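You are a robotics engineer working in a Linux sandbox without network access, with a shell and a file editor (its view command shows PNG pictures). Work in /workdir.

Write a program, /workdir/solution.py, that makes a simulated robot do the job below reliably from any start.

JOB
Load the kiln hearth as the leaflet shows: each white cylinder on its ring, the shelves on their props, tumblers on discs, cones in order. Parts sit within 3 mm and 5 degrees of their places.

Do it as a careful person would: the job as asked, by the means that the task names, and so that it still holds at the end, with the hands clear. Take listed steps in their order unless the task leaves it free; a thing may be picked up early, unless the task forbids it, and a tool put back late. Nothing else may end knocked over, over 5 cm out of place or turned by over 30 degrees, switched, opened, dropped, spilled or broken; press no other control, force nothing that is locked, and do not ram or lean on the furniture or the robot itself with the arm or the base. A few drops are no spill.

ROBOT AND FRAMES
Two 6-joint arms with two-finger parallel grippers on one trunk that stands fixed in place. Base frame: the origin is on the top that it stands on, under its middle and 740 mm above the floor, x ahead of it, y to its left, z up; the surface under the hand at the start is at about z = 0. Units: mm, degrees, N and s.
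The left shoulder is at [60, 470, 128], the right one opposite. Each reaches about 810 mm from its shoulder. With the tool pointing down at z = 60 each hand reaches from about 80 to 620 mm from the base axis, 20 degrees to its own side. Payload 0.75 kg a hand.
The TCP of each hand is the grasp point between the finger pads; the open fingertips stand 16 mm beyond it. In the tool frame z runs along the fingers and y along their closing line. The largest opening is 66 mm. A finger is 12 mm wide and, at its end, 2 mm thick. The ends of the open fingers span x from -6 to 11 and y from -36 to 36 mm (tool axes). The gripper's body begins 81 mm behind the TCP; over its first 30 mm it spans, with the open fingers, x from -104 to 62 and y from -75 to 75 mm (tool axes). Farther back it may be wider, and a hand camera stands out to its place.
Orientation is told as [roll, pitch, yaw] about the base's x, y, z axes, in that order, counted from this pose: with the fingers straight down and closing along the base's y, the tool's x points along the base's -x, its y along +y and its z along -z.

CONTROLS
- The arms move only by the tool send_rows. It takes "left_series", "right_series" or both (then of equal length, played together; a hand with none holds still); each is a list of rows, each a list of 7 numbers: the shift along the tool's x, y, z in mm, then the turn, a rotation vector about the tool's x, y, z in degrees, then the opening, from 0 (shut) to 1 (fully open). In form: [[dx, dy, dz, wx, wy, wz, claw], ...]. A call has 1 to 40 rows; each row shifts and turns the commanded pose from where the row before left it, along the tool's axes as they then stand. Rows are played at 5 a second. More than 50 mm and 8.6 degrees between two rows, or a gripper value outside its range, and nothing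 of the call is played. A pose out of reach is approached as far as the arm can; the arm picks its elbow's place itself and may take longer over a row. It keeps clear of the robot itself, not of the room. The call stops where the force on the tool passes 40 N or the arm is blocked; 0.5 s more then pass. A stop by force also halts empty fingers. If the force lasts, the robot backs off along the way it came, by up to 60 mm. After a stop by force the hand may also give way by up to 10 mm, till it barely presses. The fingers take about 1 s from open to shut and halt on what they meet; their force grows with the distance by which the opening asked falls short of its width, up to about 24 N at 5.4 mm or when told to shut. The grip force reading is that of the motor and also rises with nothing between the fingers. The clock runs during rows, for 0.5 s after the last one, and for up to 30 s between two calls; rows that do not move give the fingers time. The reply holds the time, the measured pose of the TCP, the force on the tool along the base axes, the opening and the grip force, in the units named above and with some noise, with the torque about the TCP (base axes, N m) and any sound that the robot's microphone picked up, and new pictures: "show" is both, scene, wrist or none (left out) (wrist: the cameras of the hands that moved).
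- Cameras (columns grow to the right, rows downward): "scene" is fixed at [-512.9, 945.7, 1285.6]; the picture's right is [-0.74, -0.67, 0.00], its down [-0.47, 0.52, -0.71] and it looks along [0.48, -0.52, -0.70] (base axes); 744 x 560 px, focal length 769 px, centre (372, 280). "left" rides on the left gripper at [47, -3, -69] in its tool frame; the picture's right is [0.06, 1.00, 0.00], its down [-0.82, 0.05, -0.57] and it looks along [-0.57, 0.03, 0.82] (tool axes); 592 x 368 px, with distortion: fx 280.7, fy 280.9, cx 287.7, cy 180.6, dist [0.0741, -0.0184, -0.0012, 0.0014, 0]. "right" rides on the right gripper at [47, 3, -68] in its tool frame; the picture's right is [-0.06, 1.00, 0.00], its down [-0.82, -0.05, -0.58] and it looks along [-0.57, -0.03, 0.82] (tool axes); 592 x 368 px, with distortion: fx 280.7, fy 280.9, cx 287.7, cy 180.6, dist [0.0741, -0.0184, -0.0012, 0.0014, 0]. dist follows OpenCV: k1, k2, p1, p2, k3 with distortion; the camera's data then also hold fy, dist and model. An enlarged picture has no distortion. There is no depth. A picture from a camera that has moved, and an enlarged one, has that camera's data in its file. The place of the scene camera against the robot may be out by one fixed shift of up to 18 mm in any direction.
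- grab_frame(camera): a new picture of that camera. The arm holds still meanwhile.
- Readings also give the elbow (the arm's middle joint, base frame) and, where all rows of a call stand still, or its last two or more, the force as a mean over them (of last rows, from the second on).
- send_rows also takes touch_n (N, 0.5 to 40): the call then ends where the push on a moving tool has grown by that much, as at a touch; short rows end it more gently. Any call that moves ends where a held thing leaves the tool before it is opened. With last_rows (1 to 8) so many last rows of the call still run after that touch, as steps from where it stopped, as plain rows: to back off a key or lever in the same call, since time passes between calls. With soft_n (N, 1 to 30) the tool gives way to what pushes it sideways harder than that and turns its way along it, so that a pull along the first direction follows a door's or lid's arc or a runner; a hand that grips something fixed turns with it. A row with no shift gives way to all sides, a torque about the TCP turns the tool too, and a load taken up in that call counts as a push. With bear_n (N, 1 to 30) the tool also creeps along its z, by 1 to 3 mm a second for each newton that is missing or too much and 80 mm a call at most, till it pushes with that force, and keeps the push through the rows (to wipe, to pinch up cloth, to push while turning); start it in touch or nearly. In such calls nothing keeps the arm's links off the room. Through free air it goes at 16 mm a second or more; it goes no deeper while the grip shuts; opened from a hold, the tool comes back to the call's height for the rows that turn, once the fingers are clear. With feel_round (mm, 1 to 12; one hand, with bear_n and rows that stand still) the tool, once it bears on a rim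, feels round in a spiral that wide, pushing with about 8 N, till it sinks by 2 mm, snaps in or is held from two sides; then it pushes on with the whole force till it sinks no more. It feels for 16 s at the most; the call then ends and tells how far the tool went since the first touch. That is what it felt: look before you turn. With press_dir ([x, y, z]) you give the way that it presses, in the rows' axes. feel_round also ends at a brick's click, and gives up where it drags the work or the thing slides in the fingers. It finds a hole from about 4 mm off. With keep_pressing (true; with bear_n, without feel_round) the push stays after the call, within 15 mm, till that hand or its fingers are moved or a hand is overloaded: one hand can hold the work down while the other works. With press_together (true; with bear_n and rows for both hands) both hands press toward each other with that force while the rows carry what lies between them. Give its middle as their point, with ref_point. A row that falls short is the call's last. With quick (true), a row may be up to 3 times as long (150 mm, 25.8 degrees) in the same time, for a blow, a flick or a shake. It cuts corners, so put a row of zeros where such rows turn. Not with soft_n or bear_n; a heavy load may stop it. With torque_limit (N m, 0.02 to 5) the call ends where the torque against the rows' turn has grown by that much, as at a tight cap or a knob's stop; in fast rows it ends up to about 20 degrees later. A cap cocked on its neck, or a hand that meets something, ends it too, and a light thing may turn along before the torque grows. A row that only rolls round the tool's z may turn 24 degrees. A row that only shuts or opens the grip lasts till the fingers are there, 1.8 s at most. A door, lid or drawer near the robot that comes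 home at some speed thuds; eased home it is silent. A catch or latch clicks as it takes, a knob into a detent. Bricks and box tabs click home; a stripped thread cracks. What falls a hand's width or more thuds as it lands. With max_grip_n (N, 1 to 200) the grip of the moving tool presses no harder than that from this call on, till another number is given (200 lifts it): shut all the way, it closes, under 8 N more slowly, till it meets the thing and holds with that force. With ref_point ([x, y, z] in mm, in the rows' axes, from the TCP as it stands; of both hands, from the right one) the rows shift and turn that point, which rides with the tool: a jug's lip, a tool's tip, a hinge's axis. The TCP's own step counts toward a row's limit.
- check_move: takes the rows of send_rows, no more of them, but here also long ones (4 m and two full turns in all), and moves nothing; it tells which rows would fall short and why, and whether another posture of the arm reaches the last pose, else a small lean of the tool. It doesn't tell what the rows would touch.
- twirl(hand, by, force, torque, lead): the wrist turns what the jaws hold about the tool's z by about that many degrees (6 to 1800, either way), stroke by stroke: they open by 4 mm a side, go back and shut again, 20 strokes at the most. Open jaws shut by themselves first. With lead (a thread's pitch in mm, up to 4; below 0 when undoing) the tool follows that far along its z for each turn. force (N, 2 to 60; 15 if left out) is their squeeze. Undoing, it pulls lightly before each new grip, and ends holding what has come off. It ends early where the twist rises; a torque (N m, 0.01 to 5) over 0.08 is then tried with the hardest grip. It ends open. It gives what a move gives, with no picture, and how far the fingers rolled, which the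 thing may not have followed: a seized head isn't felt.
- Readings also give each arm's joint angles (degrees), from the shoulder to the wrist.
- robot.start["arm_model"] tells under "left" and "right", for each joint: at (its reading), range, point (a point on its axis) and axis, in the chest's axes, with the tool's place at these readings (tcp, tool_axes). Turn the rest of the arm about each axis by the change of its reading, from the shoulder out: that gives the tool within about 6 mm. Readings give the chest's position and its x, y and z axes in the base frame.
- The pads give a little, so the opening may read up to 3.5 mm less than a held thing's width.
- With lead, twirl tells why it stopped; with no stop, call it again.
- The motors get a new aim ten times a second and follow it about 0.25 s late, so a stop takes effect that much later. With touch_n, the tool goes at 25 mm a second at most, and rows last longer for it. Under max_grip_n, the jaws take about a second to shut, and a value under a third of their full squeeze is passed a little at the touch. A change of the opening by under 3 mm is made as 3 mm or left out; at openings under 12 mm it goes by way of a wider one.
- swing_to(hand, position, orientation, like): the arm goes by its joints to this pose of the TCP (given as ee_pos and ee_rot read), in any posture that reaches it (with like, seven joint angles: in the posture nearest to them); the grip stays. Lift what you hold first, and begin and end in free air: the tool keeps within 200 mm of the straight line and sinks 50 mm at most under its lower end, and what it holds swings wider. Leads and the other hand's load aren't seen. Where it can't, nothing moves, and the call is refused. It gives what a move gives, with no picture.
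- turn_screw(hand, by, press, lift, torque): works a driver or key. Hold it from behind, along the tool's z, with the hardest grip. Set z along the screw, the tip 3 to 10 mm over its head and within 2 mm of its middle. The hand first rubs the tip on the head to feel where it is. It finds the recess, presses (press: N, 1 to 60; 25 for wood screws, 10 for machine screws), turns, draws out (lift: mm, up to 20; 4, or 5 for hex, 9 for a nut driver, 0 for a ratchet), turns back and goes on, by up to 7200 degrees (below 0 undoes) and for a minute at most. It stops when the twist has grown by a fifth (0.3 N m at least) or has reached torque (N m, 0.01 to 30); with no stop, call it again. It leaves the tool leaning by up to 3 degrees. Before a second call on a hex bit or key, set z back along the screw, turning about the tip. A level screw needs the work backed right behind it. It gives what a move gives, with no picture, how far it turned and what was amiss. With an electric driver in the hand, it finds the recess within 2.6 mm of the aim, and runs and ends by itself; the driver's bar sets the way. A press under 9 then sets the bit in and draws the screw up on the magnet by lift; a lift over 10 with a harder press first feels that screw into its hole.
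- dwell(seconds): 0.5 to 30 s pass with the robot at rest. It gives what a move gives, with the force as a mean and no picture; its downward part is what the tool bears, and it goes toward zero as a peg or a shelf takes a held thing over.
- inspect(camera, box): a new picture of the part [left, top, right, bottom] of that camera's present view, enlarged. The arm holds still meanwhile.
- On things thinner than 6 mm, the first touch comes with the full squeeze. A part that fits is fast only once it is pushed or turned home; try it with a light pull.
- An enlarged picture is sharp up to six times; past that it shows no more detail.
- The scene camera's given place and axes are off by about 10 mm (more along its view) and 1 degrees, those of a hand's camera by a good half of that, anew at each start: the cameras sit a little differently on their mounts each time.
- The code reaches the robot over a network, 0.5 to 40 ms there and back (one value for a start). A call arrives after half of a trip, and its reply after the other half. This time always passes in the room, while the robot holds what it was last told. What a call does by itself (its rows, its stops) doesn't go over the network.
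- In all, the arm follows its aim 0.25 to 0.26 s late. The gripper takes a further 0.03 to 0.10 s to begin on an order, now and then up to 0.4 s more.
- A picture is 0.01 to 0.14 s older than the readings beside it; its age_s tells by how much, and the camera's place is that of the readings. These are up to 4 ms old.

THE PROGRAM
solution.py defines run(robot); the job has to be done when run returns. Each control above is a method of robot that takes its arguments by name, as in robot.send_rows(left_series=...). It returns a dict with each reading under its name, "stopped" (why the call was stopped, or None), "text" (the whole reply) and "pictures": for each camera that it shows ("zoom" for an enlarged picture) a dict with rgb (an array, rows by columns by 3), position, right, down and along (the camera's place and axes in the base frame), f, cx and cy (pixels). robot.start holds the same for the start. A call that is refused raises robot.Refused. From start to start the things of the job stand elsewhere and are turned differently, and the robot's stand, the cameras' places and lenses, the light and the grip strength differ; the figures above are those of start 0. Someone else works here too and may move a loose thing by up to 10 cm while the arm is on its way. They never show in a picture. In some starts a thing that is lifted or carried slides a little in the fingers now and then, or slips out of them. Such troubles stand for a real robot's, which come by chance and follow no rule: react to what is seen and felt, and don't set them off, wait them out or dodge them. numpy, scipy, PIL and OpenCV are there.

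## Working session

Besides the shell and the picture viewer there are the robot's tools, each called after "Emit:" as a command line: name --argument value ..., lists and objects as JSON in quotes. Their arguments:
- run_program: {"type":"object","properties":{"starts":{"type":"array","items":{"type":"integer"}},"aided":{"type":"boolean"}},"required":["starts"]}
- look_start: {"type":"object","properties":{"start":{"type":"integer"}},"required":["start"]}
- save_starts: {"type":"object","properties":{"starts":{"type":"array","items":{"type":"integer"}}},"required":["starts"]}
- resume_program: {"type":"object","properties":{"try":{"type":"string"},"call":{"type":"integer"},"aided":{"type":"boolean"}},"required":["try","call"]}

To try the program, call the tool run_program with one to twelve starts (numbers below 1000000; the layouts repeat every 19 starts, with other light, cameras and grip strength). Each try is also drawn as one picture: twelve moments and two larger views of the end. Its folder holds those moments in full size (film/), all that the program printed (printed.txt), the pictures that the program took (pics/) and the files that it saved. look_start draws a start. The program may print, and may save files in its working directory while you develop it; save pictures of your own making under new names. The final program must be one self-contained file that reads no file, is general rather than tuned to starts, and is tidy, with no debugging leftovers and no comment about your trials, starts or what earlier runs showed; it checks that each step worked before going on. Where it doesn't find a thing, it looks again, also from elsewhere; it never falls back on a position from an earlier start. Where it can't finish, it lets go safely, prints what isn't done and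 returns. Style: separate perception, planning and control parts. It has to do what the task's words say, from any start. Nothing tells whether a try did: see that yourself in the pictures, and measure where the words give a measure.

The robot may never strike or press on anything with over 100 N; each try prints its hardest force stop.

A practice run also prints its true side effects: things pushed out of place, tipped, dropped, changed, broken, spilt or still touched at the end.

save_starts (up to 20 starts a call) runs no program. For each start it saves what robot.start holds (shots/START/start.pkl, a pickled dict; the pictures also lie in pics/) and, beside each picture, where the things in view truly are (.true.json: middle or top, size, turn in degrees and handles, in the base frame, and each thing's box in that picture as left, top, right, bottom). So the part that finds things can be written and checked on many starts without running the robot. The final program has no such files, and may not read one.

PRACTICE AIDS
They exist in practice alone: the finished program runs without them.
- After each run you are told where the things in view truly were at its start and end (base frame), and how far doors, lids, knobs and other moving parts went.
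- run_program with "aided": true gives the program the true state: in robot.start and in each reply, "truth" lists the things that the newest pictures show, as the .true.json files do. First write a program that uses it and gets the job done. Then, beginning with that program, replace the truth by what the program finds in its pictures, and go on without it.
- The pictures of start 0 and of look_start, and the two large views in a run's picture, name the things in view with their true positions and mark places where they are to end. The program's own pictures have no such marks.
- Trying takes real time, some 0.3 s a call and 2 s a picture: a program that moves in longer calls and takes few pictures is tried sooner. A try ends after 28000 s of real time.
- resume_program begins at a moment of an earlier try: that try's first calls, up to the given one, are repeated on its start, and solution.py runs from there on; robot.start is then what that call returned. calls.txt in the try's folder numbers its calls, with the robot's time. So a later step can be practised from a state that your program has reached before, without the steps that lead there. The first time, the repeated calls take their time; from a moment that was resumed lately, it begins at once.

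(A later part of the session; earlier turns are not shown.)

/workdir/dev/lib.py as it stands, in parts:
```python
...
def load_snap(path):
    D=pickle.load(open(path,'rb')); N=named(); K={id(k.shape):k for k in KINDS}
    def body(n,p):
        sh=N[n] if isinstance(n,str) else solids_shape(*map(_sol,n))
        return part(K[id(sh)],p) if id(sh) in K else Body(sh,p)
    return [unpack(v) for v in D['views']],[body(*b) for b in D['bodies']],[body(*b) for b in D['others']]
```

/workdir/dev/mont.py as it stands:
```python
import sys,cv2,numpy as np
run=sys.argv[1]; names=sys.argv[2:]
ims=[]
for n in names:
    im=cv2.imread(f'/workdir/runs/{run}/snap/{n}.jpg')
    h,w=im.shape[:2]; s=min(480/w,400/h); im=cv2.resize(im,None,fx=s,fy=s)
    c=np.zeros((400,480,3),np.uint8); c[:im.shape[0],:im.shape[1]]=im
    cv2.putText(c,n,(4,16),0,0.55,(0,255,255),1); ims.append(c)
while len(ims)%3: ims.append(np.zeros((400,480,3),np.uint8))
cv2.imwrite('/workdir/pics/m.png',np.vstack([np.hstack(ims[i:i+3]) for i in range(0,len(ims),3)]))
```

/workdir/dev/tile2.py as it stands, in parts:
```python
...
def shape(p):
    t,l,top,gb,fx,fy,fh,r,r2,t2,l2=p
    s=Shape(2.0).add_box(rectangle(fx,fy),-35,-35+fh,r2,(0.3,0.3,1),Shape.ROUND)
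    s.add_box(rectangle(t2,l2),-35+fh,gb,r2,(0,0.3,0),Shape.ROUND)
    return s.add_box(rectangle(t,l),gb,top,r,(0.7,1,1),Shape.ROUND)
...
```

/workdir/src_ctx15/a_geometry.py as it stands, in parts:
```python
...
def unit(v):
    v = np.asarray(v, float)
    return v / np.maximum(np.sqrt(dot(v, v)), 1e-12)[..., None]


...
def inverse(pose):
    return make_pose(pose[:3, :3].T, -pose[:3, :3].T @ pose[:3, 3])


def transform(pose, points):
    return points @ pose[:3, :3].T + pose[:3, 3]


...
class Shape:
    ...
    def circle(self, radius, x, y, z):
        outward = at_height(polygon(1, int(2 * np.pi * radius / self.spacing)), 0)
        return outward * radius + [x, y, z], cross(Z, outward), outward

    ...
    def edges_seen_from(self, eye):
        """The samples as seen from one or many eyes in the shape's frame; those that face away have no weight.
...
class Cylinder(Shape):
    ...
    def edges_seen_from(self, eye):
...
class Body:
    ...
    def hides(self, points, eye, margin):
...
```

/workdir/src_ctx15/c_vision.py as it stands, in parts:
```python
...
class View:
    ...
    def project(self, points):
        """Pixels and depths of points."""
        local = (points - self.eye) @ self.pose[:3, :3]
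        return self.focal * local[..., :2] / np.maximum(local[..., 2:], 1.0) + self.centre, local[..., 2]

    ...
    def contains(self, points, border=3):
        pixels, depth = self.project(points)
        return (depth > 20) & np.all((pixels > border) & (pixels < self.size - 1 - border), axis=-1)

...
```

View /workdir/pics/m.png

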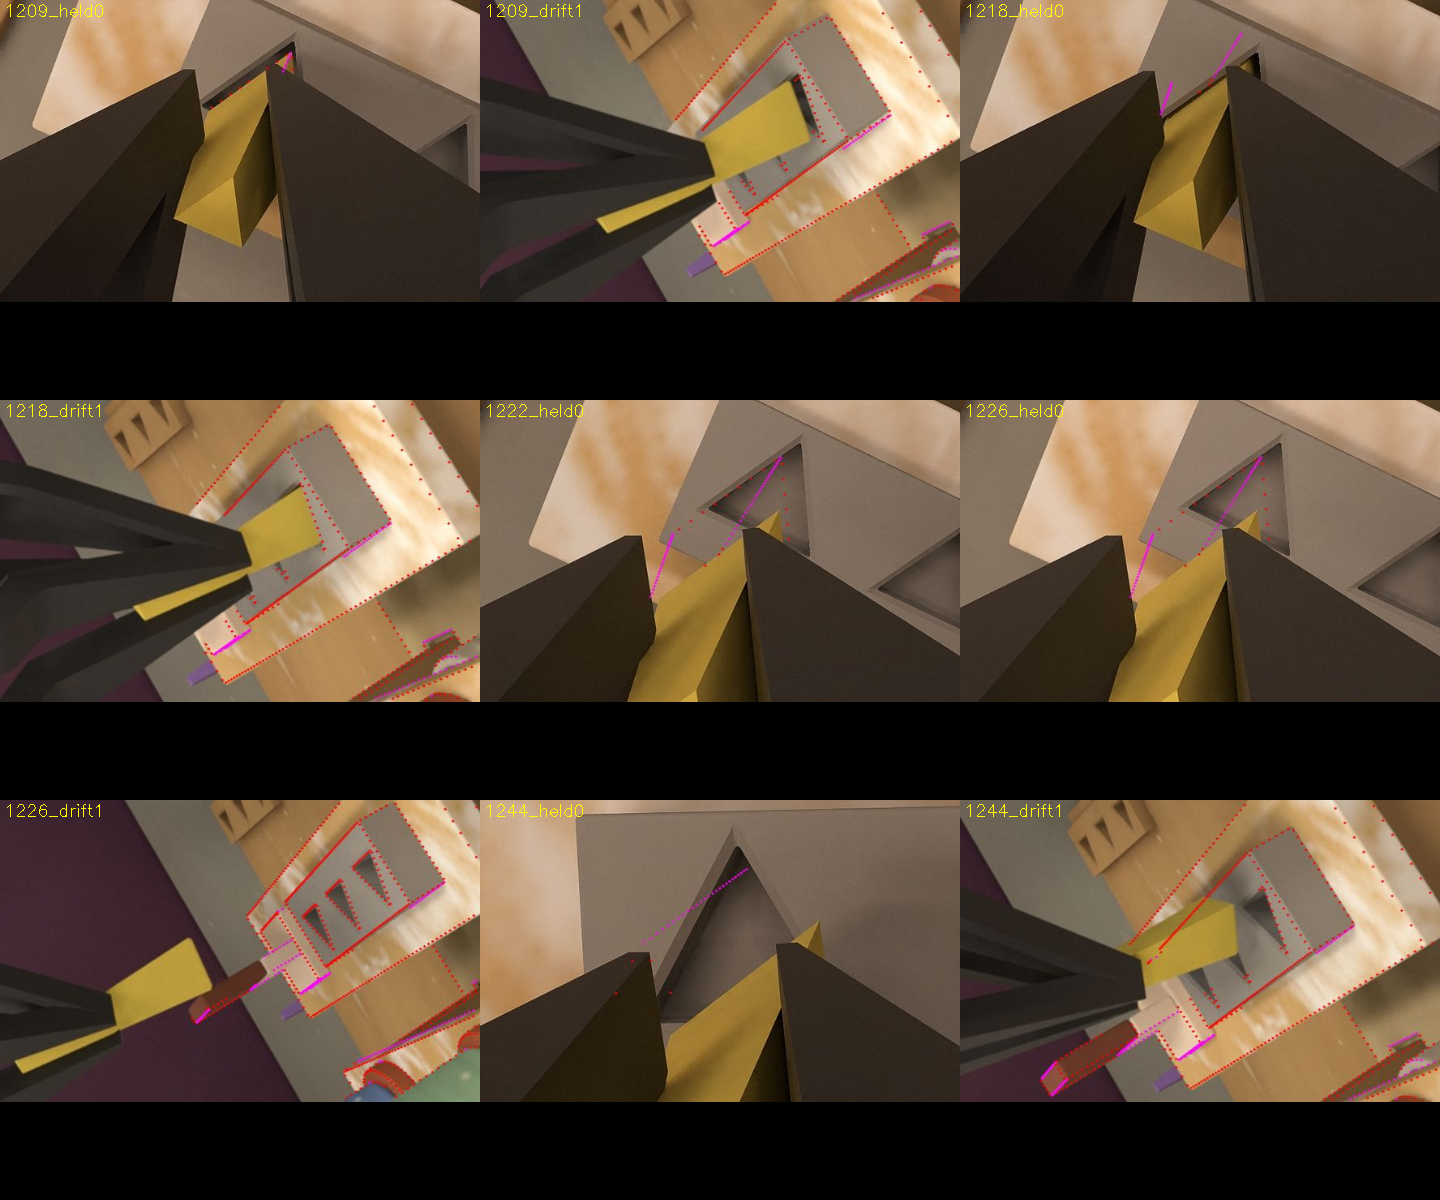

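```bash
cd /workdir; cat src/c_vision.py
```

```text
# ======================================================================================================
# Perception: pictures and the fitting of models to their edges
# ======================================================================================================

FAINT_EDGE = 0.022     # change of colour per pixel, as a share of the brightness, at which an edge begins to count
TENSOR_UNIT = np.float32(2e-6)
EDGE_ERROR = 0.9       # pixels; generous, since the errors of neighbouring samples are alike


def camera_pose(picture):
    left, _, right = np.linalg.svd(np.column_stack([picture["right"], picture["down"], picture["along"]]))
    return make_pose(left @ right, picture["position"])


def sample(image, pixels):
    """The image's values at rows of pixels."""
    return cv2.remap(image, pixels.astype(np.float32), None, cv2.INTER_LINEAR, borderMode=cv2.BORDER_CONSTANT)


class View:
    """An undistorted picture with its camera's pose and the robot's own bodies that may block it."""

    def __init__(self, picture, pose, blockers=(), neutral=(0.0, 0.0)):
        self.rgb = np.asarray(picture["rgb"], np.uint8)
        self.focal = float(picture["f"])
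        self.centre = np.array([picture["cx"], picture["cy"]]) - 0.5
        self.size = np.array(self.rgb.shape[1::-1])
        self.pose = pose
        self.blockers = list(blockers)
        self.neutral = np.array(neutral)
        colour = cv2.GaussianBlur(self.rgb.astype(np.float32), (0, 0), 0.8)
        self.grey = cv2.cvtColor(colour, cv2.COLOR_RGB2GRAY).astype(np.uint8)
        level = 8 * (cv2.blur(self.grey.astype(np.float32), (7, 7)) + 40)[..., None]
        dx, dy = (cv2.Sobel(colour, cv2.CV_32F, *order) / level for order in ((1, 0), (0, 1)))
        tensor = cv2.GaussianBlur(np.dstack([dot(dx, dx), dot(dx, dy), dot(dy, dy)]), (0, 0), 0.8)
        largest = np.maximum(np.maximum(tensor[..., :1], tensor[..., 2:]) / TENSOR_UNIT / 32000, 1)
        self.tensor = np.round(tensor / TENSOR_UNIT / largest).astype(np.int16)
        self.blanked = np.zeros_like(self.grey)
        self.charts = {}

    @property
    def eye(self):
        return self.pose[:3, 3]

    def move(self, pose):
        """Correct a hand camera's pose; the fingers go along."""
        shift, self.pose = pose @ inverse(self.pose), pose
        self.blockers = [Body(body.shape, shift @ body.pose) for body in self.blockers]

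    @cached_property
    def clear(self):
        """A coarse map of the picture: 1 where the robot does not block it."""
        columns, rows = (np.linspace(0, size, size // 6, endpoint=False) + 3 for size in self.size)
        pixels = np.stack(np.meshgrid(columns, rows), -1)
        ground = self.on_level(pixels.reshape(-1, 2), 0.0)
        blocked = np.any([body.hides(ground, self.eye, 1.5) for body in self.blockers] + [ground[:, 0] > 1e4], axis=0)
        return (~blocked).reshape(pixels.shape[:2]).astype(np.float32)

    def project(self, points):
        """Pixels and depths of points."""
        local = (points - self.eye) @ self.pose[:3, :3]
        return self.focal * local[..., :2] / np.maximum(local[..., 2:], 1.0) + self.centre, local[..., 2]

    def rays(self, pixels):
        flat = (np.asarray(pixels, float) - self.centre) / self.focal
        return np.concatenate([flat, np.ones_like(flat[..., :1])], -1) @ self.pose[:3, :3].T

    def on_level(self, pixels, z):
        rays = self.rays(pixels)
        return self.eye + rays * ((z - self.eye[2]) / np.minimum(rays[..., 2:], -1e-3))

    def contains(self, points, border=3):
        pixels, depth = self.project(points)
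        return (depth > 20) & np.all((pixels > border) & (pixels < self.size - 1 - border), axis=-1)

    def open_to(self, points, others):
        """Like sees, but quick and rough for many points near the table."""
        seen = self.contains(points)
        cells = (self.project(points[seen])[0] / self.size * self.clear.shape[::-1]).astype(int)
        seen[seen] = self.clear[cells[:, 1], cells[:, 0]] > 0
        for body in others:
            seen[seen] = ~body.hides(points[seen], self.eye, 0.0)
        return seen

    def sees(self, points, others=(), margin=1.0):
        seen = self.contains(points)
        for body in [*self.blockers, *others]:
            if seen.any():
                seen[seen] = ~body.hides(points[seen] + 2.5 * margin * unit(self.eye - points[seen]), self.eye, margin)
        return seen

    def tints(self, points):
        """The colours at points in the picture, whatever their brightness and the camera's cast; NaN in glare."""
        columns, rows = np.round(self.project(points)[0]).astype(int).T
        rgb = sum(self.rgb[rows + i, columns + j].astype(np.float32) for i in (-1, 1) for j in (-1, 1))
        logs = np.log(rgb / 4 + 8)
        return np.where(rgb[:, 1:2] > 4 * 232, np.nan, logs[:, [0, 2]] - logs[:, [1]] - self.neutral)

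    def edge_normals(self, points, tangents):
        """Pixels of edge points, the edges' normals in the picture, and the pixels moved per mm of shift."""
        pixels, depth = self.project(points)
        step = unit(self.project(points + 0.1 * tangents)[0] - pixels)
        normals = step[..., ::-1] * [1, -1]
        inward = -dot(normals, pixels - self.centre)[..., None] / self.focal
        gain = np.concatenate([normals, inward], -1) * (self.focal / np.maximum(depth, 1.0))[..., None]
        return pixels, normals, gain @ self.pose[:3, :3].T

    def edge_strength(self, pixels, normals):
        """How strongly the colour changes along the normals (and not across them) at rows of pixels."""
        nx, ny = normals[:, :1], normals[:, 1:]
        xx, xy, yy = np.moveaxis(sample(self.tensor, pixels) * TENSOR_UNIT, -1, 0)
        across = nx * nx * xx + 2 * nx * ny * xy + ny * ny * yy
        return np.sqrt(np.maximum(4 * across - 3 * (xx + yy), 0))


@dataclass
class Edges:
    """Edge samples in the base frame."""
    points: np.ndarray
    tangents: np.ndarray
    bright: np.ndarray
    splits: np.ndarray
    weights: np.ndarray


def visible_edges(view, bodies, others=(), shift=np.eye(4)):
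    """The edge samples of the bodies, moved by the shift, that the view shows; those seen end on count less."""
    moved = [Body(body.shape, shift @ body.pose) for body in bodies]
    found = []
    for body in moved:
        eye = transform(inverse(body.pose), view.eye)
        points, *directions, weights = body.shape.edges_seen_from(eye)
        weights = weights * np.minimum(1.6 * np.linalg.norm(cross(directions[0], unit(eye - points)), axis=1), 1)
        keep = (weights > 0) & view.contains(transform(body.pose, points))
        if len(body.shape.solids) > 1 and keep.any():
            lifted = points[keep] + 0.5 * unit(eye - points[keep])
            keep[keep] = ~np.any([solid.blocks(lifted, eye, -0.8) for solid in body.shape.solids], axis=0)
        if keep.any():
            keep[keep] = view.sees(transform(body.pose, points[keep]), [*others, *(b for b in moved if b is not body)])
        found.append([transform(body.pose, points[keep]), *(d[keep] @ body.pose[:3, :3].T for d in directions),
                      weights[keep]])
    return Edges(*(np.concatenate(column) for column in zip(*found)))


def blank_edges(views, bodies, others, width):
    """Blank the edges of known bodies in some views, lest they be taken for those of another part."""
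    for view, body in itertools.product(views, bodies):
        edges = visible_edges(view, [body], [other for other in [*bodies, *others] if other is not body])
        if len(edges.points):
            ends = edges.points[:, None] + edges.tangents[:, None] * [[-0.55], [0.55]] * body.shape.spacing
            pixels, depth = view.project(ends)
            stroke = int(max(4.0, (width + edges.splits.any()) * view.focal / depth.mean()))
            cv2.polylines(view.blanked, list(np.round(8 * pixels).astype(np.int32)), False, 1, stroke, shift=3)
            view.charts.clear()


def match_edges(view, edges, shift, reach):
    """For each sample: the pixels to the likeliest edge within the reach (mm), how sure that is, and its weight."""
    points, rotation = transform(shift, edges.points), shift[:3, :3]
    pixels, normals, gain = view.edge_normals(points, edges.tangents @ rotation.T)
    spread = np.clip(0.5 * reach * np.linalg.norm(gain, axis=1), 1.0, 30.0)[:, None]
    span = int(2 * spread.max()) + 2
    offsets = np.arange(-span, span + 1.0)
    rows = pixels[:, None] + offsets[:, None] * normals[:, None]
    splits = dot(gain, edges.splits @ rotation.T)[:, None]
    if splits.any():
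        pair = sum(view.edge_strength(rows + side * (splits * normals)[:, None], normals) for side in (1, -1))
        strength = pair / (1 + np.exp(-0.5 * splits ** 2))
    else:
        strength = view.edge_strength(rows, normals)
    brighter = np.sign(dot(gain, edges.bright @ rotation.T))[:, None]
    before, middle, after = strength[:, :-2], strength[:, 1:-1], strength[:, 2:]
    peaks = (middle > before) & (middle >= after) & (np.abs(offsets[1:-1]) < 2 * spread + 1)
    grey = sample(view.grey, rows).astype(float)
    free = sample(view.blanked, rows) == 0
    peaks &= (brighter * (grey[:, 2:] - grey[:, :-2]) >= 0) & free[:, 1:-1]
    rating = peaks * middle ** 0.7 * np.exp(-0.5 * (offsets[1:-1] / spread) ** 2)
    best = np.arange(len(points)), rating.argmax(1)
    curve = np.minimum(before[best] - 2 * middle[best] + after[best], -1e-9)
    distance = offsets[1:-1][best[1]] + np.clip(0.5 * (before[best] - after[best]) / curve, -0.5, 0.5)
    sure = peaks[best] * middle[best] ** 2 / (middle[best] ** 2 + FAINT_EDGE ** 2)
    return points, gain, distance, sure, spread[:, 0], edges.weights * free[:, span]


@dataclass
class Fit:
    """The motion that brings models onto the pictures, and how well the pictures bear it out."""
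    shift: np.ndarray
    pivot: np.ndarray
    information: np.ndarray
    evidence: float   # the weight of the edge samples that were found in the pictures
    expected: float   # the weight of those that should show

    @property
    def support(self):
        return self.evidence / max(self.expected, 1e-6)

    @property
    def merit(self):
        """The evidence for the models, less that against them."""
        return self.evidence - 0.35 * self.expected


def register(views, bodies, pivot, spread, reach, others=(), start=np.eye(4), play=0.2):
    """Find the rigid motion of the bodies that best lays their edges on those in the views.

    The spread says how far the motion may be expected to go: six standard deviations or their covariance.
    The play says by how many mm the views and the models may disagree.
    """
    spread = np.asarray(spread, float)
    prior = np.diag(spread ** -2.0) if spread.ndim == 1 else np.linalg.inv(spread)
    twist = twist_between(np.eye(4), start, pivot)
    reaches = [reach * 0.6 ** i for i in range(12) if reach * 0.6 ** i > 3 * play] + [3 * play, 2.5 * play]
    for stage, reach in enumerate(reaches):
        shift = motion(twist, pivot)
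        if stage in (0, len(reaches) // 2):
            seen = [(view, visible_edges(view, bodies, others, shift)) for view in views]
            seen, seen_at = [(view, edges) for view, edges in seen if len(edges.points)], inverse(shift)
        if not seen:
            return Fit(start, pivot, np.zeros((6, 6)), 0.0, 0.0)
        matches = [match_edges(view, edges, shift @ seen_at, reach) for view, edges in seen]
        points, gain, distance, sure, width, weights = (np.concatenate(column) for column in zip(*matches))
        jacobian = np.hstack([gain, np.radians(cross(points - pivot - twist[:3], gain))])
        noise = np.maximum(EDGE_ERROR, play * np.linalg.norm(gain, axis=1))
        step = np.zeros(6)
        for narrowing in (1.5, 0.8, 0.6, 0.5):
            miss = (distance - jacobian @ step) / np.maximum(narrowing * width, 0.7)
            trust = weights * sure / (1 + miss ** 2) ** 2 / noise ** 2
            information = jacobian.T @ (jacobian * trust[:, None])
            step = np.linalg.solve(information + prior, jacobian.T @ (trust * distance) - prior @ twist)
        twist = np.concatenate([twist[:3] + step[:3], turn_vector(turn(step[3:]) @ turn(twist[3:]))])
    agree = weights * sure * np.exp(-0.5 * ((distance - jacobian @ step) / (1.2 * noise)) ** 2)
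    return Fit(motion(twist, pivot), pivot, information, agree.sum(), weights.sum())


DIRECTIONS = 12


def edge_chart(view, cell):
    """Per edge direction and cell of pixels: how far the picture speaks for (+) or against (-) an edge there."""
    if "powers" not in view.charts:
        angles = np.arange(DIRECTIONS) * np.pi / DIRECTIONS
        mixes = np.column_stack([8 * np.cos(angles) ** 2 - 7, 8 * np.sin(2 * angles), 8 * np.sin(angles) ** 2 - 7])
        view.charts["powers"] = [cv2.transform(view.tensor, mix[None]) * (view.blanked == 0) for mix in mixes]
    if cell not in view.charts:
        layers = []
        for power in view.charts["powers"]:
            power = cv2.dilate(power, np.ones((cell, cell), np.uint8), anchor=(0, 0))[::cell, ::cell]
            power = np.maximum(power, 0) * TENSOR_UNIT
            layer = power / (power + FAINT_EDGE ** 2)
            layer = np.maximum(layer, 0.6 * cv2.dilate(layer, np.ones((3, 3), np.uint8)))
            layers.append(layer - 0.6 * cv2.blur(layer, (11, 11)) - 0.2)
        chart = np.array(layers)
        chart *= 100 * cv2.resize(view.clear, chart.shape[:0:-1], interpolation=cv2.INTER_AREA)
        view.charts[cell] = np.pad(np.round(chart).astype(np.int8), ((0, 0), (1, 1), (1, 1)))
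    return view.charts[cell]


def rate_poses(view, shape, poses, offsets, step, lifts=0.0):
    """The evidence in one view for the shape at each pose (rows) moved by each offset (columns).

    Each of these may also be raised by a lift of its own; those whose lift is NaN are left out.
    """
    rotations, positions = poses[:, :3, :3], poses[:, :3, 3]
    ratings, depth = np.zeros((len(poses), len(offsets)), np.float32), view.project(positions.mean(0))[1]
    if depth < 40:
        return ratings
    cell = int(np.clip(round(step * view.focal / depth), 2, 24))
    chart = edge_chart(view, cell)
    eyes = np.einsum("kji,kj->ki", rotations, view.eye - positions)
    points, tangents, _, _, weights = shape.edges_seen_from(eyes)
    strongest = np.argsort(-weights, axis=1, kind="stable")[:, :int((weights > 0).sum(1).max())]
    weights = np.take_along_axis(weights, strongest, 1).astype(np.float32)
    points = np.take_along_axis(points, strongest[..., None], 1) @ rotations.transpose(0, 2, 1) + positions[:, None]
    normals = view.edge_normals(points, tangents[strongest] @ rotations.transpose(0, 2, 1))[1]
    layers = np.round(np.arctan2(normals[..., 1], normals[..., 0]) / np.pi * DIRECTIONS).astype(np.int32) % DIRECTIONS
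    local, moves, up = ((v @ view.pose[:3, :3]).astype(np.float32) for v in (points - view.eye, offsets, Z))
    origin = ((view.centre + 0.5) / cell + 1).astype(np.float32)
    _, height, width = chart.shape
    for index, lift in enumerate(np.broadcast_to(np.float32(lifts), ratings.shape)):
        tried = np.flatnonzero(~np.isnan(lift))
        x, y, z = local[index].T[:, None] + (moves[tried] + lift[tried, None] * up).T[..., None]
        scale = np.float32(view.focal / cell) / np.maximum(z, 10)
        column = (x * scale + origin[0]).clip(0, width - 1).astype(np.int32)
        row = (y * scale + origin[1]).clip(0, height - 1).astype(np.int32)
        found = chart.ravel().take((layers[index] * height + row) * width + column)
        ratings[index, tried] = found.astype(np.float32) @ weights[index] / 100
    return ratings
```

```bash
cd /workdir; cat src/b1_robot.py | sed -n 1,161p; cat dev/live.py
```

```text
# ======================================================================================================
# Models: the robot
# ======================================================================================================

SIDES = {"left": 1, "right": -1}
WIDEST = 66.0          # the gripper's largest opening
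FINGERTIP = 16.0       # how far the fingertips stand beyond the TCP
PADS = 9.0 * Z         # where the pads usually touch a part, in the tool's frame
WRIST = 200.0          # from the wrist's centre to the TCP
UPPER_ARM, FOREARM, ELBOW_CRANK = np.hypot(60, 300), 300.0, np.degrees(np.arctan2(60, 300))
JOINT_STEPS = np.array([[0, 0, 0], [0, 0, 0], [60, 0, 300], [200, 0, 0], [100, 0, 0], [105, 0, 0]], float)
JOINT_AXES = (2, 1, 1, 0, 1, 0)
FLANGE = make_pose(turn(Y * 90), X * 95)
USABLE_JOINTS = np.array([[-58, -85, 26, -115, 14, -165], [75.5, 64, 165, 115, 118, 165]], float)
STRAIGHTEST = 19.0     # the elbow's least angle on the way back from something
CAMERA_PLACE = np.array([47.0, -2.8, -68.5])   # the left hand's camera in its tool's frame, as drawn
PARKS = np.array([*([waist, lean, bend, 0, 105, 0] for lean, bend in ((-45, 115), (-25, 95))
                    for waist in (0, 20, -20, 40)),
                  [0, -62, 150, 0, 25, 0], [-40, -45, 145, 0, 25, 0], [-20, 22, 60, 0, 105, 0], [0, -10, 70, 0, 25, 0]])


def shoulder(side):
    return np.array([60.0, 470.0 * side, 128.0])


def axis_turns(axis, angles):
    """Poses that turn about a coordinate axis."""
    i, j = (axis + 1) % 3, (axis + 2) % 3
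    poses = np.tile(np.eye(4), (*np.shape(angles), 1, 1))
    poses[..., i, i] = poses[..., j, j] = np.cos(np.radians(angles))
    poses[..., j, i] = np.sin(np.radians(angles))
    poses[..., i, j] = -poses[..., j, i]
    return poses


def joint_signs(side):
    return np.array([-side, 1, 1, -side, 1, -side])


def link_frames(side, joints):
    """The poses of the six links and of the tool, for one or many rows of joint angles."""
    angles = joints * joint_signs(side) - [0, 0, 90, 0, 0, 0]
    frames = [make_pose(position=shoulder(side))]
    for index, (axis, step) in enumerate(zip(JOINT_AXES, JOINT_STEPS)):
        link = axis_turns(axis, angles[..., index])
        link[..., :3, 3] = step
        frames.append(frames[-1] @ link)
    return np.stack([*frames[1:], frames[-1] @ FLANGE], axis=-3)


def solve_joints(side, tools):
    """The joint angles, elbow up and wrist bent down, for one or many tool poses; NaN where out of reach."""
    x, y, z = np.moveaxis(tools[..., :3, 3] - WRIST * tools[..., :3, 2] - shoulder(side), -1, 0)
    cosine = (x * x + y * y + z * z - UPPER_ARM ** 2 - FOREARM ** 2) / (2 * UPPER_ARM * FOREARM)
    bend = np.arccos(np.where(np.abs(cosine) < 1, cosine, np.nan))
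    lean = np.arctan2(np.hypot(x, y), z) - np.arctan2(FOREARM * np.sin(bend), UPPER_ARM + FOREARM * cosine)
    waist, lean, bend = np.degrees([np.arctan2(y, x), lean, bend])
    forearm = axis_turns(2, waist) @ axis_turns(1, lean + bend - 90)
    wrist = np.swapaxes(forearm[..., :3, :3], -1, -2) @ tools[..., :3, :3] @ FLANGE[:3, :3].T
    twist, pitch, roll = np.degrees([np.arctan2(wrist[..., 1, 0], -wrist[..., 2, 0]),
                                     np.arccos(np.clip(wrist[..., 0, 0], -1, 1)),
                                     np.arctan2(wrist[..., 0, 1], wrist[..., 0, 2])])
    return np.stack([waist, lean - ELBOW_CRANK, bend + ELBOW_CRANK, twist, pitch, roll], -1) * joint_signs(side)


def joint_room(joints):
    """The least angle that any joint has left within its usable range; negative outside of it."""
    room = np.minimum(joints - USABLE_JOINTS[0], USABLE_JOINTS[1] - joints).min(-1)
    return np.nan_to_num(room, nan=-90.0)


class ArmModel:
    """Where an arm's tool and camera truly are, given the angles that its motors read.

    The errors are: six joint offsets, six joint sags, the base's twist and the camera mount's twist.
    """

    SPREAD = np.array([3] * 6 + [0.01, 0.5, 0.5, 0.5, 0.5, 0.01] + [4, 4, 3, 0.5, 0.5, 0.5] + [5] * 3 + [0.7] * 3)

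    def __init__(self, side, mount, errors=np.zeros(24)):
        self.side, self.given_mount, self.errors = side, mount, errors
        self.base = motion(errors[12:18], shoulder(side) * [1, 1, 0])
        self.mount = mount @ motion(errors[18:], np.zeros(3))

    def moved(self, shift):
        """The same model with a correction in the base frame."""
        model = copy.copy(self)
        model.base = shift @ self.base
        return model

    def offsets(self, joints):
        frames = link_frames(self.side, joints)
        axes = np.stack([frames[..., i, :3, axis] for i, axis in enumerate(JOINT_AXES)], -2)
        weight = frames[..., 6:, :3, 3] - 110 * frames[..., 6:, :3, 2]
        levers = cross(weight - frames[..., :6, :3, 3], -Z)
        return self.errors[:6] + self.errors[6:12] * dot(axes, levers) * joint_signs(self.side) / 400

    def frames(self, joints):
        return self.base @ link_frames(self.side, joints + self.offsets(joints))

    def tool(self, joints):
        return self.frames(joints)[..., 6, :, :]

    def camera(self, joints):
        return self.tool(joints) @ self.mount

    def rough_joints(self, tools):
        return solve_joints(self.side, inverse(self.base) @ tools) - self.errors[:6]

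    def joints(self, tools):
        true = solve_joints(self.side, inverse(self.base) @ tools)
        return true - self.offsets(true - self.offsets(true))


def solids_shape(*solids):
    shape = Shape()
    shape.solids = list(solids)
    return shape


def finger_section(z, x_from, x_to, inner, outer):
    return [[x, y, z] for x in (x_from, x_to) for y in (inner, outer)]


FINGER = solids_shape(
    Solid(finger_section(16, -3, 6, 0, 2.5) + finger_section(-8, -14, 17, 1, 13)),
    Solid(finger_section(-8, -14, 17, 1, 13) + finger_section(-50, -34, 38, 3, 31)),
    block((-36, -8, -81), (40, 31, -50)))
OTHER_FINGER = solids_shape(*(Solid(solid.corners * [1, -1, 1]) for solid in FINGER.solids))
PALM = solids_shape(block((-42, -76, -112), (42, 76, -80)), block((38, -16, -92), (66, 16, -60)),
                    block((-106, -26, -158), (-40, 26, -100)), block((-45, -32, -170), (30, 32, -110)))
LINKS = {1: solids_shape(block((-24, -36, 110), (24, 36, 325)), block((0, -48, 272), (88, 48, 328))),
         2: solids_shape(block((-25, -48, -24), (70, 48, 24)), block((70, -24, -20), (205, 24, 20))),
         3: solids_shape(block((-5, -40, -26), (125, 40, 26))),
         4: solids_shape(block((-20, -36, -30), (75, 36, 62)))}
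PEDESTAL = solids_shape(Solid(np.vstack([at_height(polygon(112, 16), z) for z in (0, 22)])),
                        Solid(np.vstack([at_height(polygon(78, 16), z) for z in (0, 82)])),
                        Solid(np.vstack([at_height(polygon(60, 12), z) for z in (0, 170)])),
                        block((-200, -55, 0), (0, 55, 72)))
MAST = solids_shape(Solid(np.vstack([at_height(polygon(48, 16), z) for z in (0, 40)])),
                    Solid(np.vstack([at_height(polygon(38, 12), z) for z in (0, 110)])),
                    Solid(np.vstack([at_height(polygon(26, 8), 80), at_height(polygon(26, 8, -160), 520)])),
                    block((-190, -70, 500), (-40, 70, 780)))
STAND = [Body(PEDESTAL, make_pose(position=shoulder(side) * [1, 1, 0])) for side in SIDES.values()]
STAND.append(Body(MAST, np.eye(4)))
GUARD = solids_shape(*(Solid(np.vstack([at_height(polygon(radius, 16), z) for z in (0, top)]))
                       for radius, top in ((112, 80), (92, 200))))
GUARDS = [Body(GUARD, body.pose) for body in STAND[:2]]   # the arms refuse to take a hand nearer to a shoulder


def finger_bodies(tool, opening):
    return [Body(FINGER, tool @ make_pose(position=Y * opening / 2)),
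            Body(OTHER_FINGER, tool @ make_pose(position=-Y * opening / 2))]


def arm_bodies(frames, opening):
    """An arm's links, palm and fingers."""
    links = [Body(shape, frames[..., index, :, :]) for index, shape in LINKS.items()]
    return [*links, Body(PALM, frames[..., 6, :, :]), *finger_bodies(frames[..., 6, :, :], opening)]
"""dev hooks for live runs: log, snap, checkpoint, resume"""
import lib,os,io,traceback,resource
from lib import *
from rec import Rec
G=vars(lib); ST={'n':0,'robot':None,'base':0,'t':0}
OUT=open('log.txt','a')
def now():
    return ST['base']+ST['robot'].n
def log(*a):
    print(f"[{now()}]",*a,file=OUT,flush=True)
os.makedirs('snap',exist_ok=True)
def snap(name,views,bodies,others=()):
    for i,v in enumerate(views):
        cv2.imwrite(f'snap/{now():04d}_{name}{i}.jpg',draw(v,bodies,others),[1,80])
    nm={id(v):k for k,v in statics().items()}
    pk=lambda B:[(nm.get(id(b.shape)) or [s.corners for s in b.shape.solids],b.pose) for b in B]
    pickle.dump(dict(views=[{**pack0(v),'rgb':cv2.imencode('.jpg',v.rgb,[1,96,cv2.IMWRITE_JPEG_SAMPLING_FACTOR,cv2.IMWRITE_JPEG_SAMPLING_FACTOR_444])[1]} for v in views],bodies=pk(bodies),others=pk(others)),open(f'snap/{now():04d}_{name}.pkl','wb'))
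def pack0(v): return dict(f=v.focal,cx=v.centre[0]+.5,cy=v.centre[1]+.5,pose=v.pose,blk=[([s.corners for s in b.shape.solids],b.pose) for b in v.blockers])
def statics():
    d={}
    for k,v in G.items():
        if isinstance(v,(Shape,Kind,Body)): d[k]=v
    for i,s in enumerate(PLAN): d[f'slot{i}']=s
    for k in KINDS: d['shape '+k.name]=k.shape
    for k,v in BOARDS.items(): d[f'board{k}']=v
    d['robot']=ST['robot']
    return d
def dump(o,path):
    ids={id(v):k for k,v in statics().items()}
    class P(pickle.Pickler):
        def persistent_id(s,x): return ids.get(id(x))
    with open(path,'wb') as f: P(f).dump(o)
def undump(path):
    d=statics()
    class U(pickle.Unpickler):
        def persistent_load(s,k): return d[k]
    return U(open(path,'rb')).load()
def checkpoint(job):
    if now()>ST.get('cap',2100) or len(job.planner.failures)-ST.get('fails0',0)>ST.get('fails',12): raise RuntimeError('dev cap')
    if len(job.world.loaded)>=ST.get('until',99): raise RuntimeError('dev done')
    os.makedirs('ck',exist_ok=True); dump(job,f'ck/{now()}.pkl'); a=job.cell.arms
    log(f"CHECKPOINT t={max(x.reply['time_s'] for x in a):.0f} cpu={time.process_time():.0f} mem={resource.getrusage(0).ru_maxrss//1000}")
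def probe(h,goal,label):
    if not ST.get('probe'): return
    m=h.arm.model; t0=h.arm.tool; V=h.look_over_load(goal); t=part(h.thing.kind,h.thing.pose); top=transform(goal,Z*t.shape.corners[:,2].max())
    out=[]
    for lean in (0.05,3):
        f=register(V[:1],[t],top,(3,3,3,lean,lean,2),2.5,h.others); out+=[twist_between(nearest_symmetry(t.kind,goal,t.pose),f.shift@t.pose,top),f'{f.support:.2f}']
    log('   PROBE',label,'top',*out,'tool',twist_between(goal@h.grip,t0)[:3],h.arm.force); snap(label,V,[Body(t.shape,f.shift@t.pose)],h.others); h.arm.model=m
TR=open('trace.pkl','ab')
def trace(arm,trail,ways,free):
    pickle.dump(dict(n=now(),side=arm.side,start=trail[0],goal=trail[-1],rows=len(trail)-3,way=ways[-1],sag=arm.sag,band=arm.band,end=arm.joints,free=free,hold=arm.holding,t=arm.reply['time_s']),TR); TR.flush()
G.update(trace=trace,probe=probe,log=log,snap=snap,checkpoint=checkpoint)
def begin(robot):
    r=Rec(robot,ST.get("keep",False)); ST['robot']=r
    if robot.start['time_s']>1:
        resume=[l.strip() for l in open('/workdir/resume.txt') if l.split('/')[-3].split('_')[1]==os.getcwd().split('/')[-1].split('_')[1]][-1]; log('RESUME',resume)
        ST['base']=int(os.path.basename(resume)[:-4]); job=undump(resume)
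        vars(job.planner).setdefault('random',np.random.default_rng(0)); vars(job.world).setdefault('trimmings',Counter())
        if abs(max(a.reply['time_s'] for a in job.cell.arms)-robot.start['time_s'])>8:
            for a in job.cell.arms: a.note(robot.start); a.anchor(); a.asked_opening=WIDEST
        ST['loaded0']=len(job.world.loaded); ST['fails0']=len(job.planner.failures)
        return job
    return Job(r)

# ---- dumps of the finder's inputs, and forced drops (practice only)
def pack_view(v):
    return {**pack0(v),'neutral':v.neutral,'rgb':cv2.imencode('.jpg',v.rgb,[1,96,cv2.IMWRITE_JPEG_SAMPLING_FACTOR,cv2.IMWRITE_JPEG_SAMPLING_FACTOR_444])[1]}
def unpack_view(d):
    v=unpack(d); v.neutral=d['neutral']; return v
def truth_now():
    return vars(ST['robot']).get('truth')
def dump_search(name,views,world,**more):
    d=ST.get('fmdir','fm'); os.makedirs(d,exist_ok=True)
    dump(dict(views=[pack_view(v) for v in views],world=world,truth=truth_now(),**more),f'{d}/{ST["robot"].n+ST["base"]}_{name}.pkl')
G['dump_search']=dump_search
def force_drops(p,seed,first=0):
    rng=np.random.default_rng(seed); send=Arm.send; raise_part=Handler.raise_part; D={'left':None,'n':{}}
    def raising(h):
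        k=h.slot.name; D['left']=None
        if rng.random()<p and D['n'].get(k,0)<1 and PLAN.index(h.slot)>=first:
            D['left']=rng.uniform(40,200) if rng.random()<0.7 else rng.uniform(200,400); D['h']=h
        return raise_part(h)
    def sending(arm,rows):
        if D['left'] is not None and arm.holding and D['h'].arm is arm and D['h'].grip is not None:
            s=np.cumsum([np.linalg.norm(r[:3]) for r in rows])
            if s[-1]>D['left'] and max(np.linalg.norm(r[:3]) for r in rows)>6:
                k=int(np.searchsorted(s,D['left']))+1; D['left']=None; h=D['h']; D['n'][h.slot.name]=1
                send(arm,rows[:k]); arm.asked_opening=min(WIDEST,arm.opening+12); send(arm,[[0.]*6]*5)
                arm.anchor(); log('FORCED DROP',h.thing.kind.name,arm.tool[:3,3])
                arm.asked_opening=0; send(arm,[[0.]*6]*3)
                raise Trouble('forced drop')
            D['left']-=s[-1]
        return send(arm,rows)
    Handler.raise_part=raising; Arm.send=sending
```

```bash
cd /workdir; cat src/g1_cell.py; sed -n 1,156p src/f1_arm.py; cat dev/lib.py
```

```text
# ======================================================================================================
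# Control: both arms among the things on the table
# ======================================================================================================

class Cell:
    def __init__(self, robot):
        self.world = World()
        self.arms = [Arm(robot, hand) for hand in SIDES]
        self.cameras = {arm: WristCamera(robot, arm, self.arms) for arm in self.arms}
        self.scene = SceneCamera(robot, self.arms)

    def partner(self, arm):
        return self.arms[arm is self.arms[0]]

    def obstacles(self, arm, *without):
        return [GROUND, *self.world.bodies(*without), *self.partner(arm).bodies()]

    def go(self, arm, goal, held=None):
        """Take an arm, and the part that it holds, round everything known to a posture."""
        load = held and Body(held.shape, inverse(arm.tool) @ held.pose)
        opening = max(arm.opening, arm.asked_opening)
        if np.isnan(goal).any():
            raise Trouble(f"the {arm.hand} arm can't reach that far")
        route = plan_route(arm.model, arm.joints, goal, opening, self.obstacles(arm, held), load)
        if route is None:
            raise Trouble(f"the {arm.hand} arm has no free way")
        try:
            arm.follow(route, 28.0 if held else 42.0)
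        finally:
            if held:
                held.pose = arm.tool @ load.pose

    def park(self, arm, watched=None, rank=0):
        """Fold an arm away, if it can be, so that the scene camera sees the most of the hearth or of some points."""
        middle = WORKTOP[0] if self.world.hearth is None else self.world.hearth.position[:2]
        watched = watched or [level_grid(middle, 130, 170, 25) + height * Z for height in (40, 200)]
        postures = parking_postures(arm.model, self.obstacles(arm), self.scene.pose[:3, 3], watched)
        for posture in np.roll(postures, -rank, axis=0)[:2].repeat(2, axis=0):
            with contextlib.suppress(Trouble):
                if travel(arm.joints, posture) > 8:
                    self.go(arm, posture)
                return

    def make_way(self, arm):
        if travel(self.partner(arm).joints, PARKS).min() > 8:
            self.park(self.partner(arm))

    def post_watch(self, arm, thing, goal):
        """Bring the idle hand round to watch a held part come down to its goal; returns the camera that can do so."""
        watcher, landed = self.partner(arm), part(thing.kind, goal)
        joints = arm.model.joints(goal @ inverse(thing.pose) @ arm.tool)
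        obstacles = self.obstacles(watcher, thing) + arm_bodies(arm.model.frames(joints), WIDEST)
        eye = arm.model.camera(joints)[:3, 3]
        for posture in watching_postures(watcher.model, watcher.joints, landed, eye, obstacles)[:12:4]:
            with contextlib.suppress(Trouble):
                watcher.asked_opening = WIDEST
                self.go(watcher, posture)
                return self.cameras[watcher]
        self.make_way(arm)
        return self.scene


# ======================================================================================================
# Control: one arm
# ======================================================================================================

class Trouble(Exception):
    """A step did not go as planned."""


class Lost(Trouble):
    """A part is not where it should be; it is likely near a spot."""

    def __init__(self, message, near):
        super().__init__(message)
        self.near = near


class Shifted(Trouble):
    """The hearth is not where it should be."""


def read_tool(reply, hand):
    rotation = Rotation.from_euler("xyz", reply[f"{hand}_ee_rot"], degrees=True).as_matrix()
    return make_pose(rotation @ np.diag([-1.0, 1.0, -1.0]), reply[f"{hand}_ee_pos"])


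def rows_between(start, end):
    """Shifts and turns, along the tool's axes and within a row's limits, that lead from one pose to another."""
    twist = twist_between(start, end)
    count = int(max(np.linalg.norm(twist[:3]) / 48, np.linalg.norm(twist[3:]) / 8.3)) + 1
    poses = [blend(start, end, i / count) for i in range(count + 1)]
    steps = [inverse(a) @ b for a, b in zip(poses, poses[1:])]
    return [[*step[:3, 3].tolist(), *turn_vector(step[:3, :3]).tolist()] for step in steps]


class Arm:
    """An arm's readings and motions.

    Each joint sags under its command and stops short of it by its friction. So the command leads by the sag
    and, while the joint is to turn, by the friction's band. Both are learnt from every free motion.
    """

    BAND = np.array([0.1, 0.9, 0.4, 0.07, 0.1, 0.1])
    NEGLIGIBLE = np.array([0.05, 0.08, 0.12, 0.08, 0.08, 0.2])

    def __init__(self, robot, hand):
        self.robot, self.hand, self.side = robot, hand, SIDES[hand]
        self.command = read_tool(robot.start, hand)
        mount = inverse(self.command) @ camera_pose(robot.start["pictures"][hand])
        drawn = CAMERA_PLACE * [1, self.side, 1]
        if np.linalg.norm(mount[:3, 3] - drawn) < 3:   # the difference is only the reading's error
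            mount[:3, 3] = drawn
        self.model = ArmModel(self.side, mount)
        self.sag, self.band = np.array([0, -1.0, -0.35, 0, -0.1, 0]), self.BAND
        self.asked_opening, self.bias = WIDEST, np.zeros(6)
        self.note(robot.start)

    def note_camera(self, picture):
        """The camera's pose is the finer reading; the tool's readings are made to agree with it."""
        tool = camera_pose(picture) @ inverse(self.model.given_mount)
        self.bias = twist_between(read_tool(self.reply, self.hand), tool)
        self.note(self.reply)

    def note(self, reply):
        tool = read_tool(reply, self.hand)
        self.joints = solve_joints(self.side, motion(self.bias, tool[:3, 3]) @ tool)
        if np.isnan(self.joints).any():   # the arm is stretched so far that the pose tells its angles poorly
            self.joints = np.delete(reply[f"{self.hand}_joint angles"], 2)
        self.opening = reply[f"{self.hand}_finger_gap"]
        self.force = np.array(reply[f"{self.hand}_wrist_force"])
        self.reply = reply

    @property
    def tool(self):
        return self.model.tool(self.joints)

    @property
    def holding(self):
        return self.asked_opening == 0 and self.opening > 1.5

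    def bodies(self):
        return arm_bodies(self.model.frames(self.joints), self.opening)

    def send(self, rows):
        """Play rows; after a stop the command is where the tool stands."""
        for first in range(0, len(rows), 40):
            series = [[*row, self.asked_opening / WIDEST] for row in rows[first:first + 40]]
            try:
                reply = self.robot.send_rows(**{f"{self.hand}_series": series}, show="none")
            except self.robot.Refused as refusal:
                self.anchor()
                raise Trouble(f"the {self.hand} arm refused a motion") from refusal
            self.note(reply)
            if reply["stopped"] or "short" in reply["text"]:
                self.command = read_tool(reply, self.hand)
                log("STOP", reply["text"])  # dev
                raise Trouble(f"the {self.hand} arm stopped: {reply['stopped'] or 'a row fell short'}")

    def play(self, waypoints, free=True):
        """Lead the joints through the waypoints, one for each row, and leave them at rest within their bands."""
        trail = np.vstack([[self.joints] * 3, waypoints])
        ways = np.clip((trail[3:] - trail[:-3]) / self.NEGLIGIBLE, -1, 1) ** 3
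        leads = np.vstack([ways, ways[-1], np.zeros(6)]) * self.band + self.sag
        rows = []
        for command in link_frames(self.side, np.vstack([waypoints, [waypoints[-1]] * 2]) + leads)[:, 6]:
            rows += rows_between(self.command, command)
            self.command = command
        self.send(rows)
        trace(self, trail, ways, free)  # dev
        if free:
            short, far = waypoints[-1] - self.joints, np.abs(trail[-1] - trail[0]).max() > 12
            self.sag = self.sag + (0.9 if far else 0.45) * np.abs(ways[-1]) * short
            self.band = np.clip(self.band + (not far) * 0.15 * ways[-1] * short, 0.5 * self.BAND, 1.6 * self.BAND)

    def follow(self, path, stride=40.0, free=True):
        """Go along a path of joint angles."""
        self.play(paced(self.side, np.vstack([self.joints, path]), stride), free)

    def glide(self, tool, stride=8.0, free=True):
        """Go in a straight line to a pose of the tool."""
        path = self.model.joints(straight_line(self.tool, tool))
        if np.isnan(path).any():
            raise Trouble(f"the {self.hand} arm can't reach that far")
        self.follow(path[1:], stride, free)

    def back_off(self, shift):
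        """Go by a shift, or by as much of it as can be reached."""
        path = self.model.joints(straight_line(self.tool, shifted(self.tool, shift)))[1:]
        path = path[np.logical_and.accumulate(path[:, 2] > STRAIGHTEST)]
        if len(path):
            self.follow(path, 10.0, free=False)

    def settle(self, tool, within=0.6):
        """Bring the tool, which is already near, precisely to a pose; give up rather than push ever harder."""
        made_up = 0.0
        for _ in range(7):
            miss = np.linalg.norm(twist_between(self.tool, tool) * [1, 1, 0.7, 0.8, 0.8, 0.8])
            if miss < within or made_up > 9:
                break
            self.glide(tool, 5.0)
            within, made_up = 1.12 * within, made_up + miss
        log(f"   settled after {_}", twist_between(tool, self.tool))  # dev

    def anchor(self):
        """Give the arm a command that is known exactly, where it stands."""
        position, orientation = (list(self.reply[f"{self.hand}_ee_{name}"]) for name in ("pos", "rot"))
        self.command = read_tool(self.reply, self.hand)
        with contextlib.suppress(self.robot.Refused):
            self.note(self.robot.swing_to(hand=self.hand, position=position, orientation=orientation,
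                                          like=list(self.reply[f"{self.hand}_joint angles"])))

    def set_fingers(self, opening):
        """Open or shut the fingers while the arm holds still."""
        self.asked_opening = float(np.clip(opening, 0, WIDEST))
        self.send([[0.0] * 6] * 3)
import glob,pickle,sys,time
for _f in sorted(glob.glob('/workdir/src/*.py')):
    exec(compile(open(_f).read(),_f,'exec'),globals())
from mont import mont
np.set_printoptions(precision=2,suppress=True,linewidth=180)
def undist(p):
    if 'dist' not in p: return p
    K=np.array([[p['f'],0,p['cx']-.5],[0,p['fy'],p['cy']-.5],[0,0,1]]);K2=K.copy();K2[1,1]=p['f']
    return {**p,'rgb':cv2.undistort(p['rgb'],K,np.array(p['dist']),None,K2)}
def draw(view,bodies,others=(),col=(0,0,255),im=None,k=1):
    if im is None: im=cv2.resize(view.rgb[:,:,::-1],None,fx=k,fy=k,interpolation=cv2.INTER_CUBIC)
    if not bodies: return im
    e=visible_edges(view,bodies,others)
    for u,w in zip(view.project(e.points)[0],e.weights):
        u=(u+.5)*k-.5
        cv2.circle(im,(int(u[0]*16),int(u[1]*16)),14,col if w>0.4 else (255,0,255),-1,cv2.LINE_AA,4)
    return im
def pack(v):
    return dict(rgb=cv2.imencode('.png',v.rgb)[1],f=v.focal,cx=v.centre[0]+.5,cy=v.centre[1]+.5,pose=v.pose,blk=[([s.corners for s in b.shape.solids],b.pose) for b in v.blockers])
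_SC={}
def _sol(c):
    k=c.tobytes()
    if k not in _SC: _SC[k]=Solid(c)
    return _SC[k]
def unpack(d):
    return View({**d,'rgb':cv2.imdecode(d['rgb'],1)},d['pose'],[Body(solids_shape(*map(_sol,cs)),p) for cs,p in d['blk']])
def ortho(views,x0,x1,y0,y1,z,k=2.0,grid=50):
    """top view: up = +x, left = +y; median of views"""
    xs=x1-(np.arange(int((x1-x0)*k))+.5)/k; ys=y1-(np.arange(int((y1-y0)*k))+.5)/k
    P=np.stack(np.broadcast_arrays(xs[:,None],ys[None],z),-1).astype(np.float32); A=0;W=1e-6
    for v in views:
        u,d=v.project(P); u=u.astype(np.float32)
        im=cv2.remap(v.rgb,u,None,cv2.INTER_LINEAR).astype(np.float32)
        cl=cv2.resize(v.clear,tuple(v.size),interpolation=cv2.INTER_NEAREST)
        ok=(cv2.remap(cl,u,None,cv2.INTER_LINEAR)>.99)&(d>30); w=(ok*np.abs(unit(P-v.eye)[...,2])**8)[...,None]; A=A+im*w; W=W+w
    import warnings; warnings.simplefilter('ignore')
    im=(A/W).astype(np.uint8)[:,:,::-1].copy()
    if grid:
        for x in range(int(np.ceil(x0/grid))*grid,int(x1),grid):
            r=int((x1-x)*k); im[r:r+1,::4]=(255,0,0); cv2.putText(im,str(x),(0,r),0,.4,(255,0,0))
        for y in range(int(np.ceil(y0/grid))*grid,int(y1),grid):
            c=int((y1-y)*k); im[::4,c:c+1]=(255,0,0); cv2.putText(im,str(y),(c,10),0,.4,(255,0,0))
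    return im
def log(*a): pass

def named():
    d={k:v for k,v in globals().items() if isinstance(v,Shape)}
    d.update({'shape '+k.name:k.shape for k in KINDS}); d.update({f'board{k}':v for k,v in BOARDS.items()}); return d
def load_snap(path):
    D=pickle.load(open(path,'rb')); N=named(); K={id(k.shape):k for k in KINDS}
    def body(n,p):
        sh=N[n] if isinstance(n,str) else solids_shape(*map(_sol,n))
        return part(K[id(sh)],p) if id(sh) in K else Body(sh,p)
    return [unpack(v) for v in D['views']],[body(*b) for b in D['bodies']],[body(*b) for b in D['others']]
```

```bash
cd /workdir/dev; mv mont.py snapm.py; python - <<'EOF'
import marshal,dis
c=marshal.loads(open('/workdir/dev/__pycache__/mont.cpython-313.pyc','rb').read()[16:])
print(c.co_names,[x for x in c.co_consts if not hasattr(x,'co_code')])
for x in c.co_consts:
    if hasattr(x,'co_code'): print(x.co_name,x.co_varnames,x.co_argcount,x.co_names,[y for y in x.co_consts if not hasattr(y,'co_code')])
EOF
cp __pycache__/mont.cpython-313.pyc mont.pyc; grep -h "mont(" *.py | head -5
```

```text
('sys', 'glob', 'cv2', 'numpy', 'np', 'mont', '__name__', 'int', 'argv', 'cols', 'fs', 'size', 'isdigit', 'tuple', 'map', 'split', 'imread') [0, None, '__main__', 1, 2, 'x', '/workdir/pics/m.png', '/', -1, -4, (None, None)]
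mont ('ims', 'cols', 'out', 'size', 'labels', 'i', 'H', 'W', 'rows', 'M', 'k', 'y', 'x') 5 ('cv2', 'resize', 'INTER_AREA', 'max', 'len', 'np', 'zeros', 'uint8', 'enumerate', 'shape', 'putText', 'str', 'imwrite') [None, ('interpolation',), 1, 3, 0, 4, 16, 0.5, (0, 0, 255), 2]
mont([draw(v,[Body(sh,register([v],[b],b.position,(4,4,2.5,2,2,1),4).shift@b.pose)]) for v in vs],3,'/workdir/pics/m.png')
mont(ims,6,'/workdir/pics/m.png',labels=lab)
    mont([draw(g[0][i],[Body(hearth(P),g[1])]) for g,i in ((groups[1],0),(groups[2],1))],2,'/workdir/pics/m.png')
mont(ims,4,'/workdir/pics/m2.png')
    mont(ims[:2],2,'/workdir/pics/m.png')
```

```bash
cd /workdir/dev; cat > t1.py <<'EOF'
from lib import *
V,B,O=load_snap('/workdir/runs/052_start355/snap/1209_held.pkl')
v=V[0]; b=B[0]
print(len(v.blockers),v.size,v.focal)
eye=transform(inverse(b.pose),v.eye)
pts,t,_,_,w=b.shape.edges_seen_from(eye)
P=transform(b.pose,pts)
print('n',(w>0).sum(),'contains',((w>0)&v.contains(P)).sum())
for i,bl in enumerate(v.blockers+O):
    h=bl.hides(P+2.5*unit(v.eye-P),v.eye,1.0)&(w>0)
    if h.any(): print(i,h.sum())
im=v.rgb[:,:,::-1].copy()
for u in v.project(P[w>0])[0]: cv2.circle(im,tuple(u.astype(int)),1,(0,0,255),-1)
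for bl in v.blockers[:2]:
    for s in bl.shape.solids:
        u,d=v.project(transform(bl.pose,s.corners))
        cv2.polylines(im,[cv2.convexHull(u.astype(np.int32))],True,(0,255,0))
cv2.imwrite('/workdir/pics/m.png',cv2.resize(im,None,fx=1.6,fy=1.6))
EOF
python t1.py; grep -n "cone" ../src/b2_things.py | head -20
```

```text
12 [592 373] 882.4
n 117 contains 117
0 99
1 18
47:def cone_shape():
158:def cone(name, tint):
159:    return Kind(name, cone_shape(), tint, 3, (-Z, unit([-60, 0, 3.22])), (leaning(-X, 25), leaning(-X, 55)))
174:YELLOW = cone("yellow cone", (0.12, -0.76))
175:PINK = cone("pink cone", (0.43, 0.11))
176:PURPLE = cone("purple cone", (0.22, 0.47))
198:    """A cone's mirror images in its faces share many edges with it; these are the ones that would rest better."""
246:    cones = [slot(kind.name, kind, -43, 40 + y, top(plaque), [plaque], SOCKET_DEPTH)
248:    return [*cups, *props.values(), rear, front, *discs, *tumblers, plaque, tile, *cones]
```

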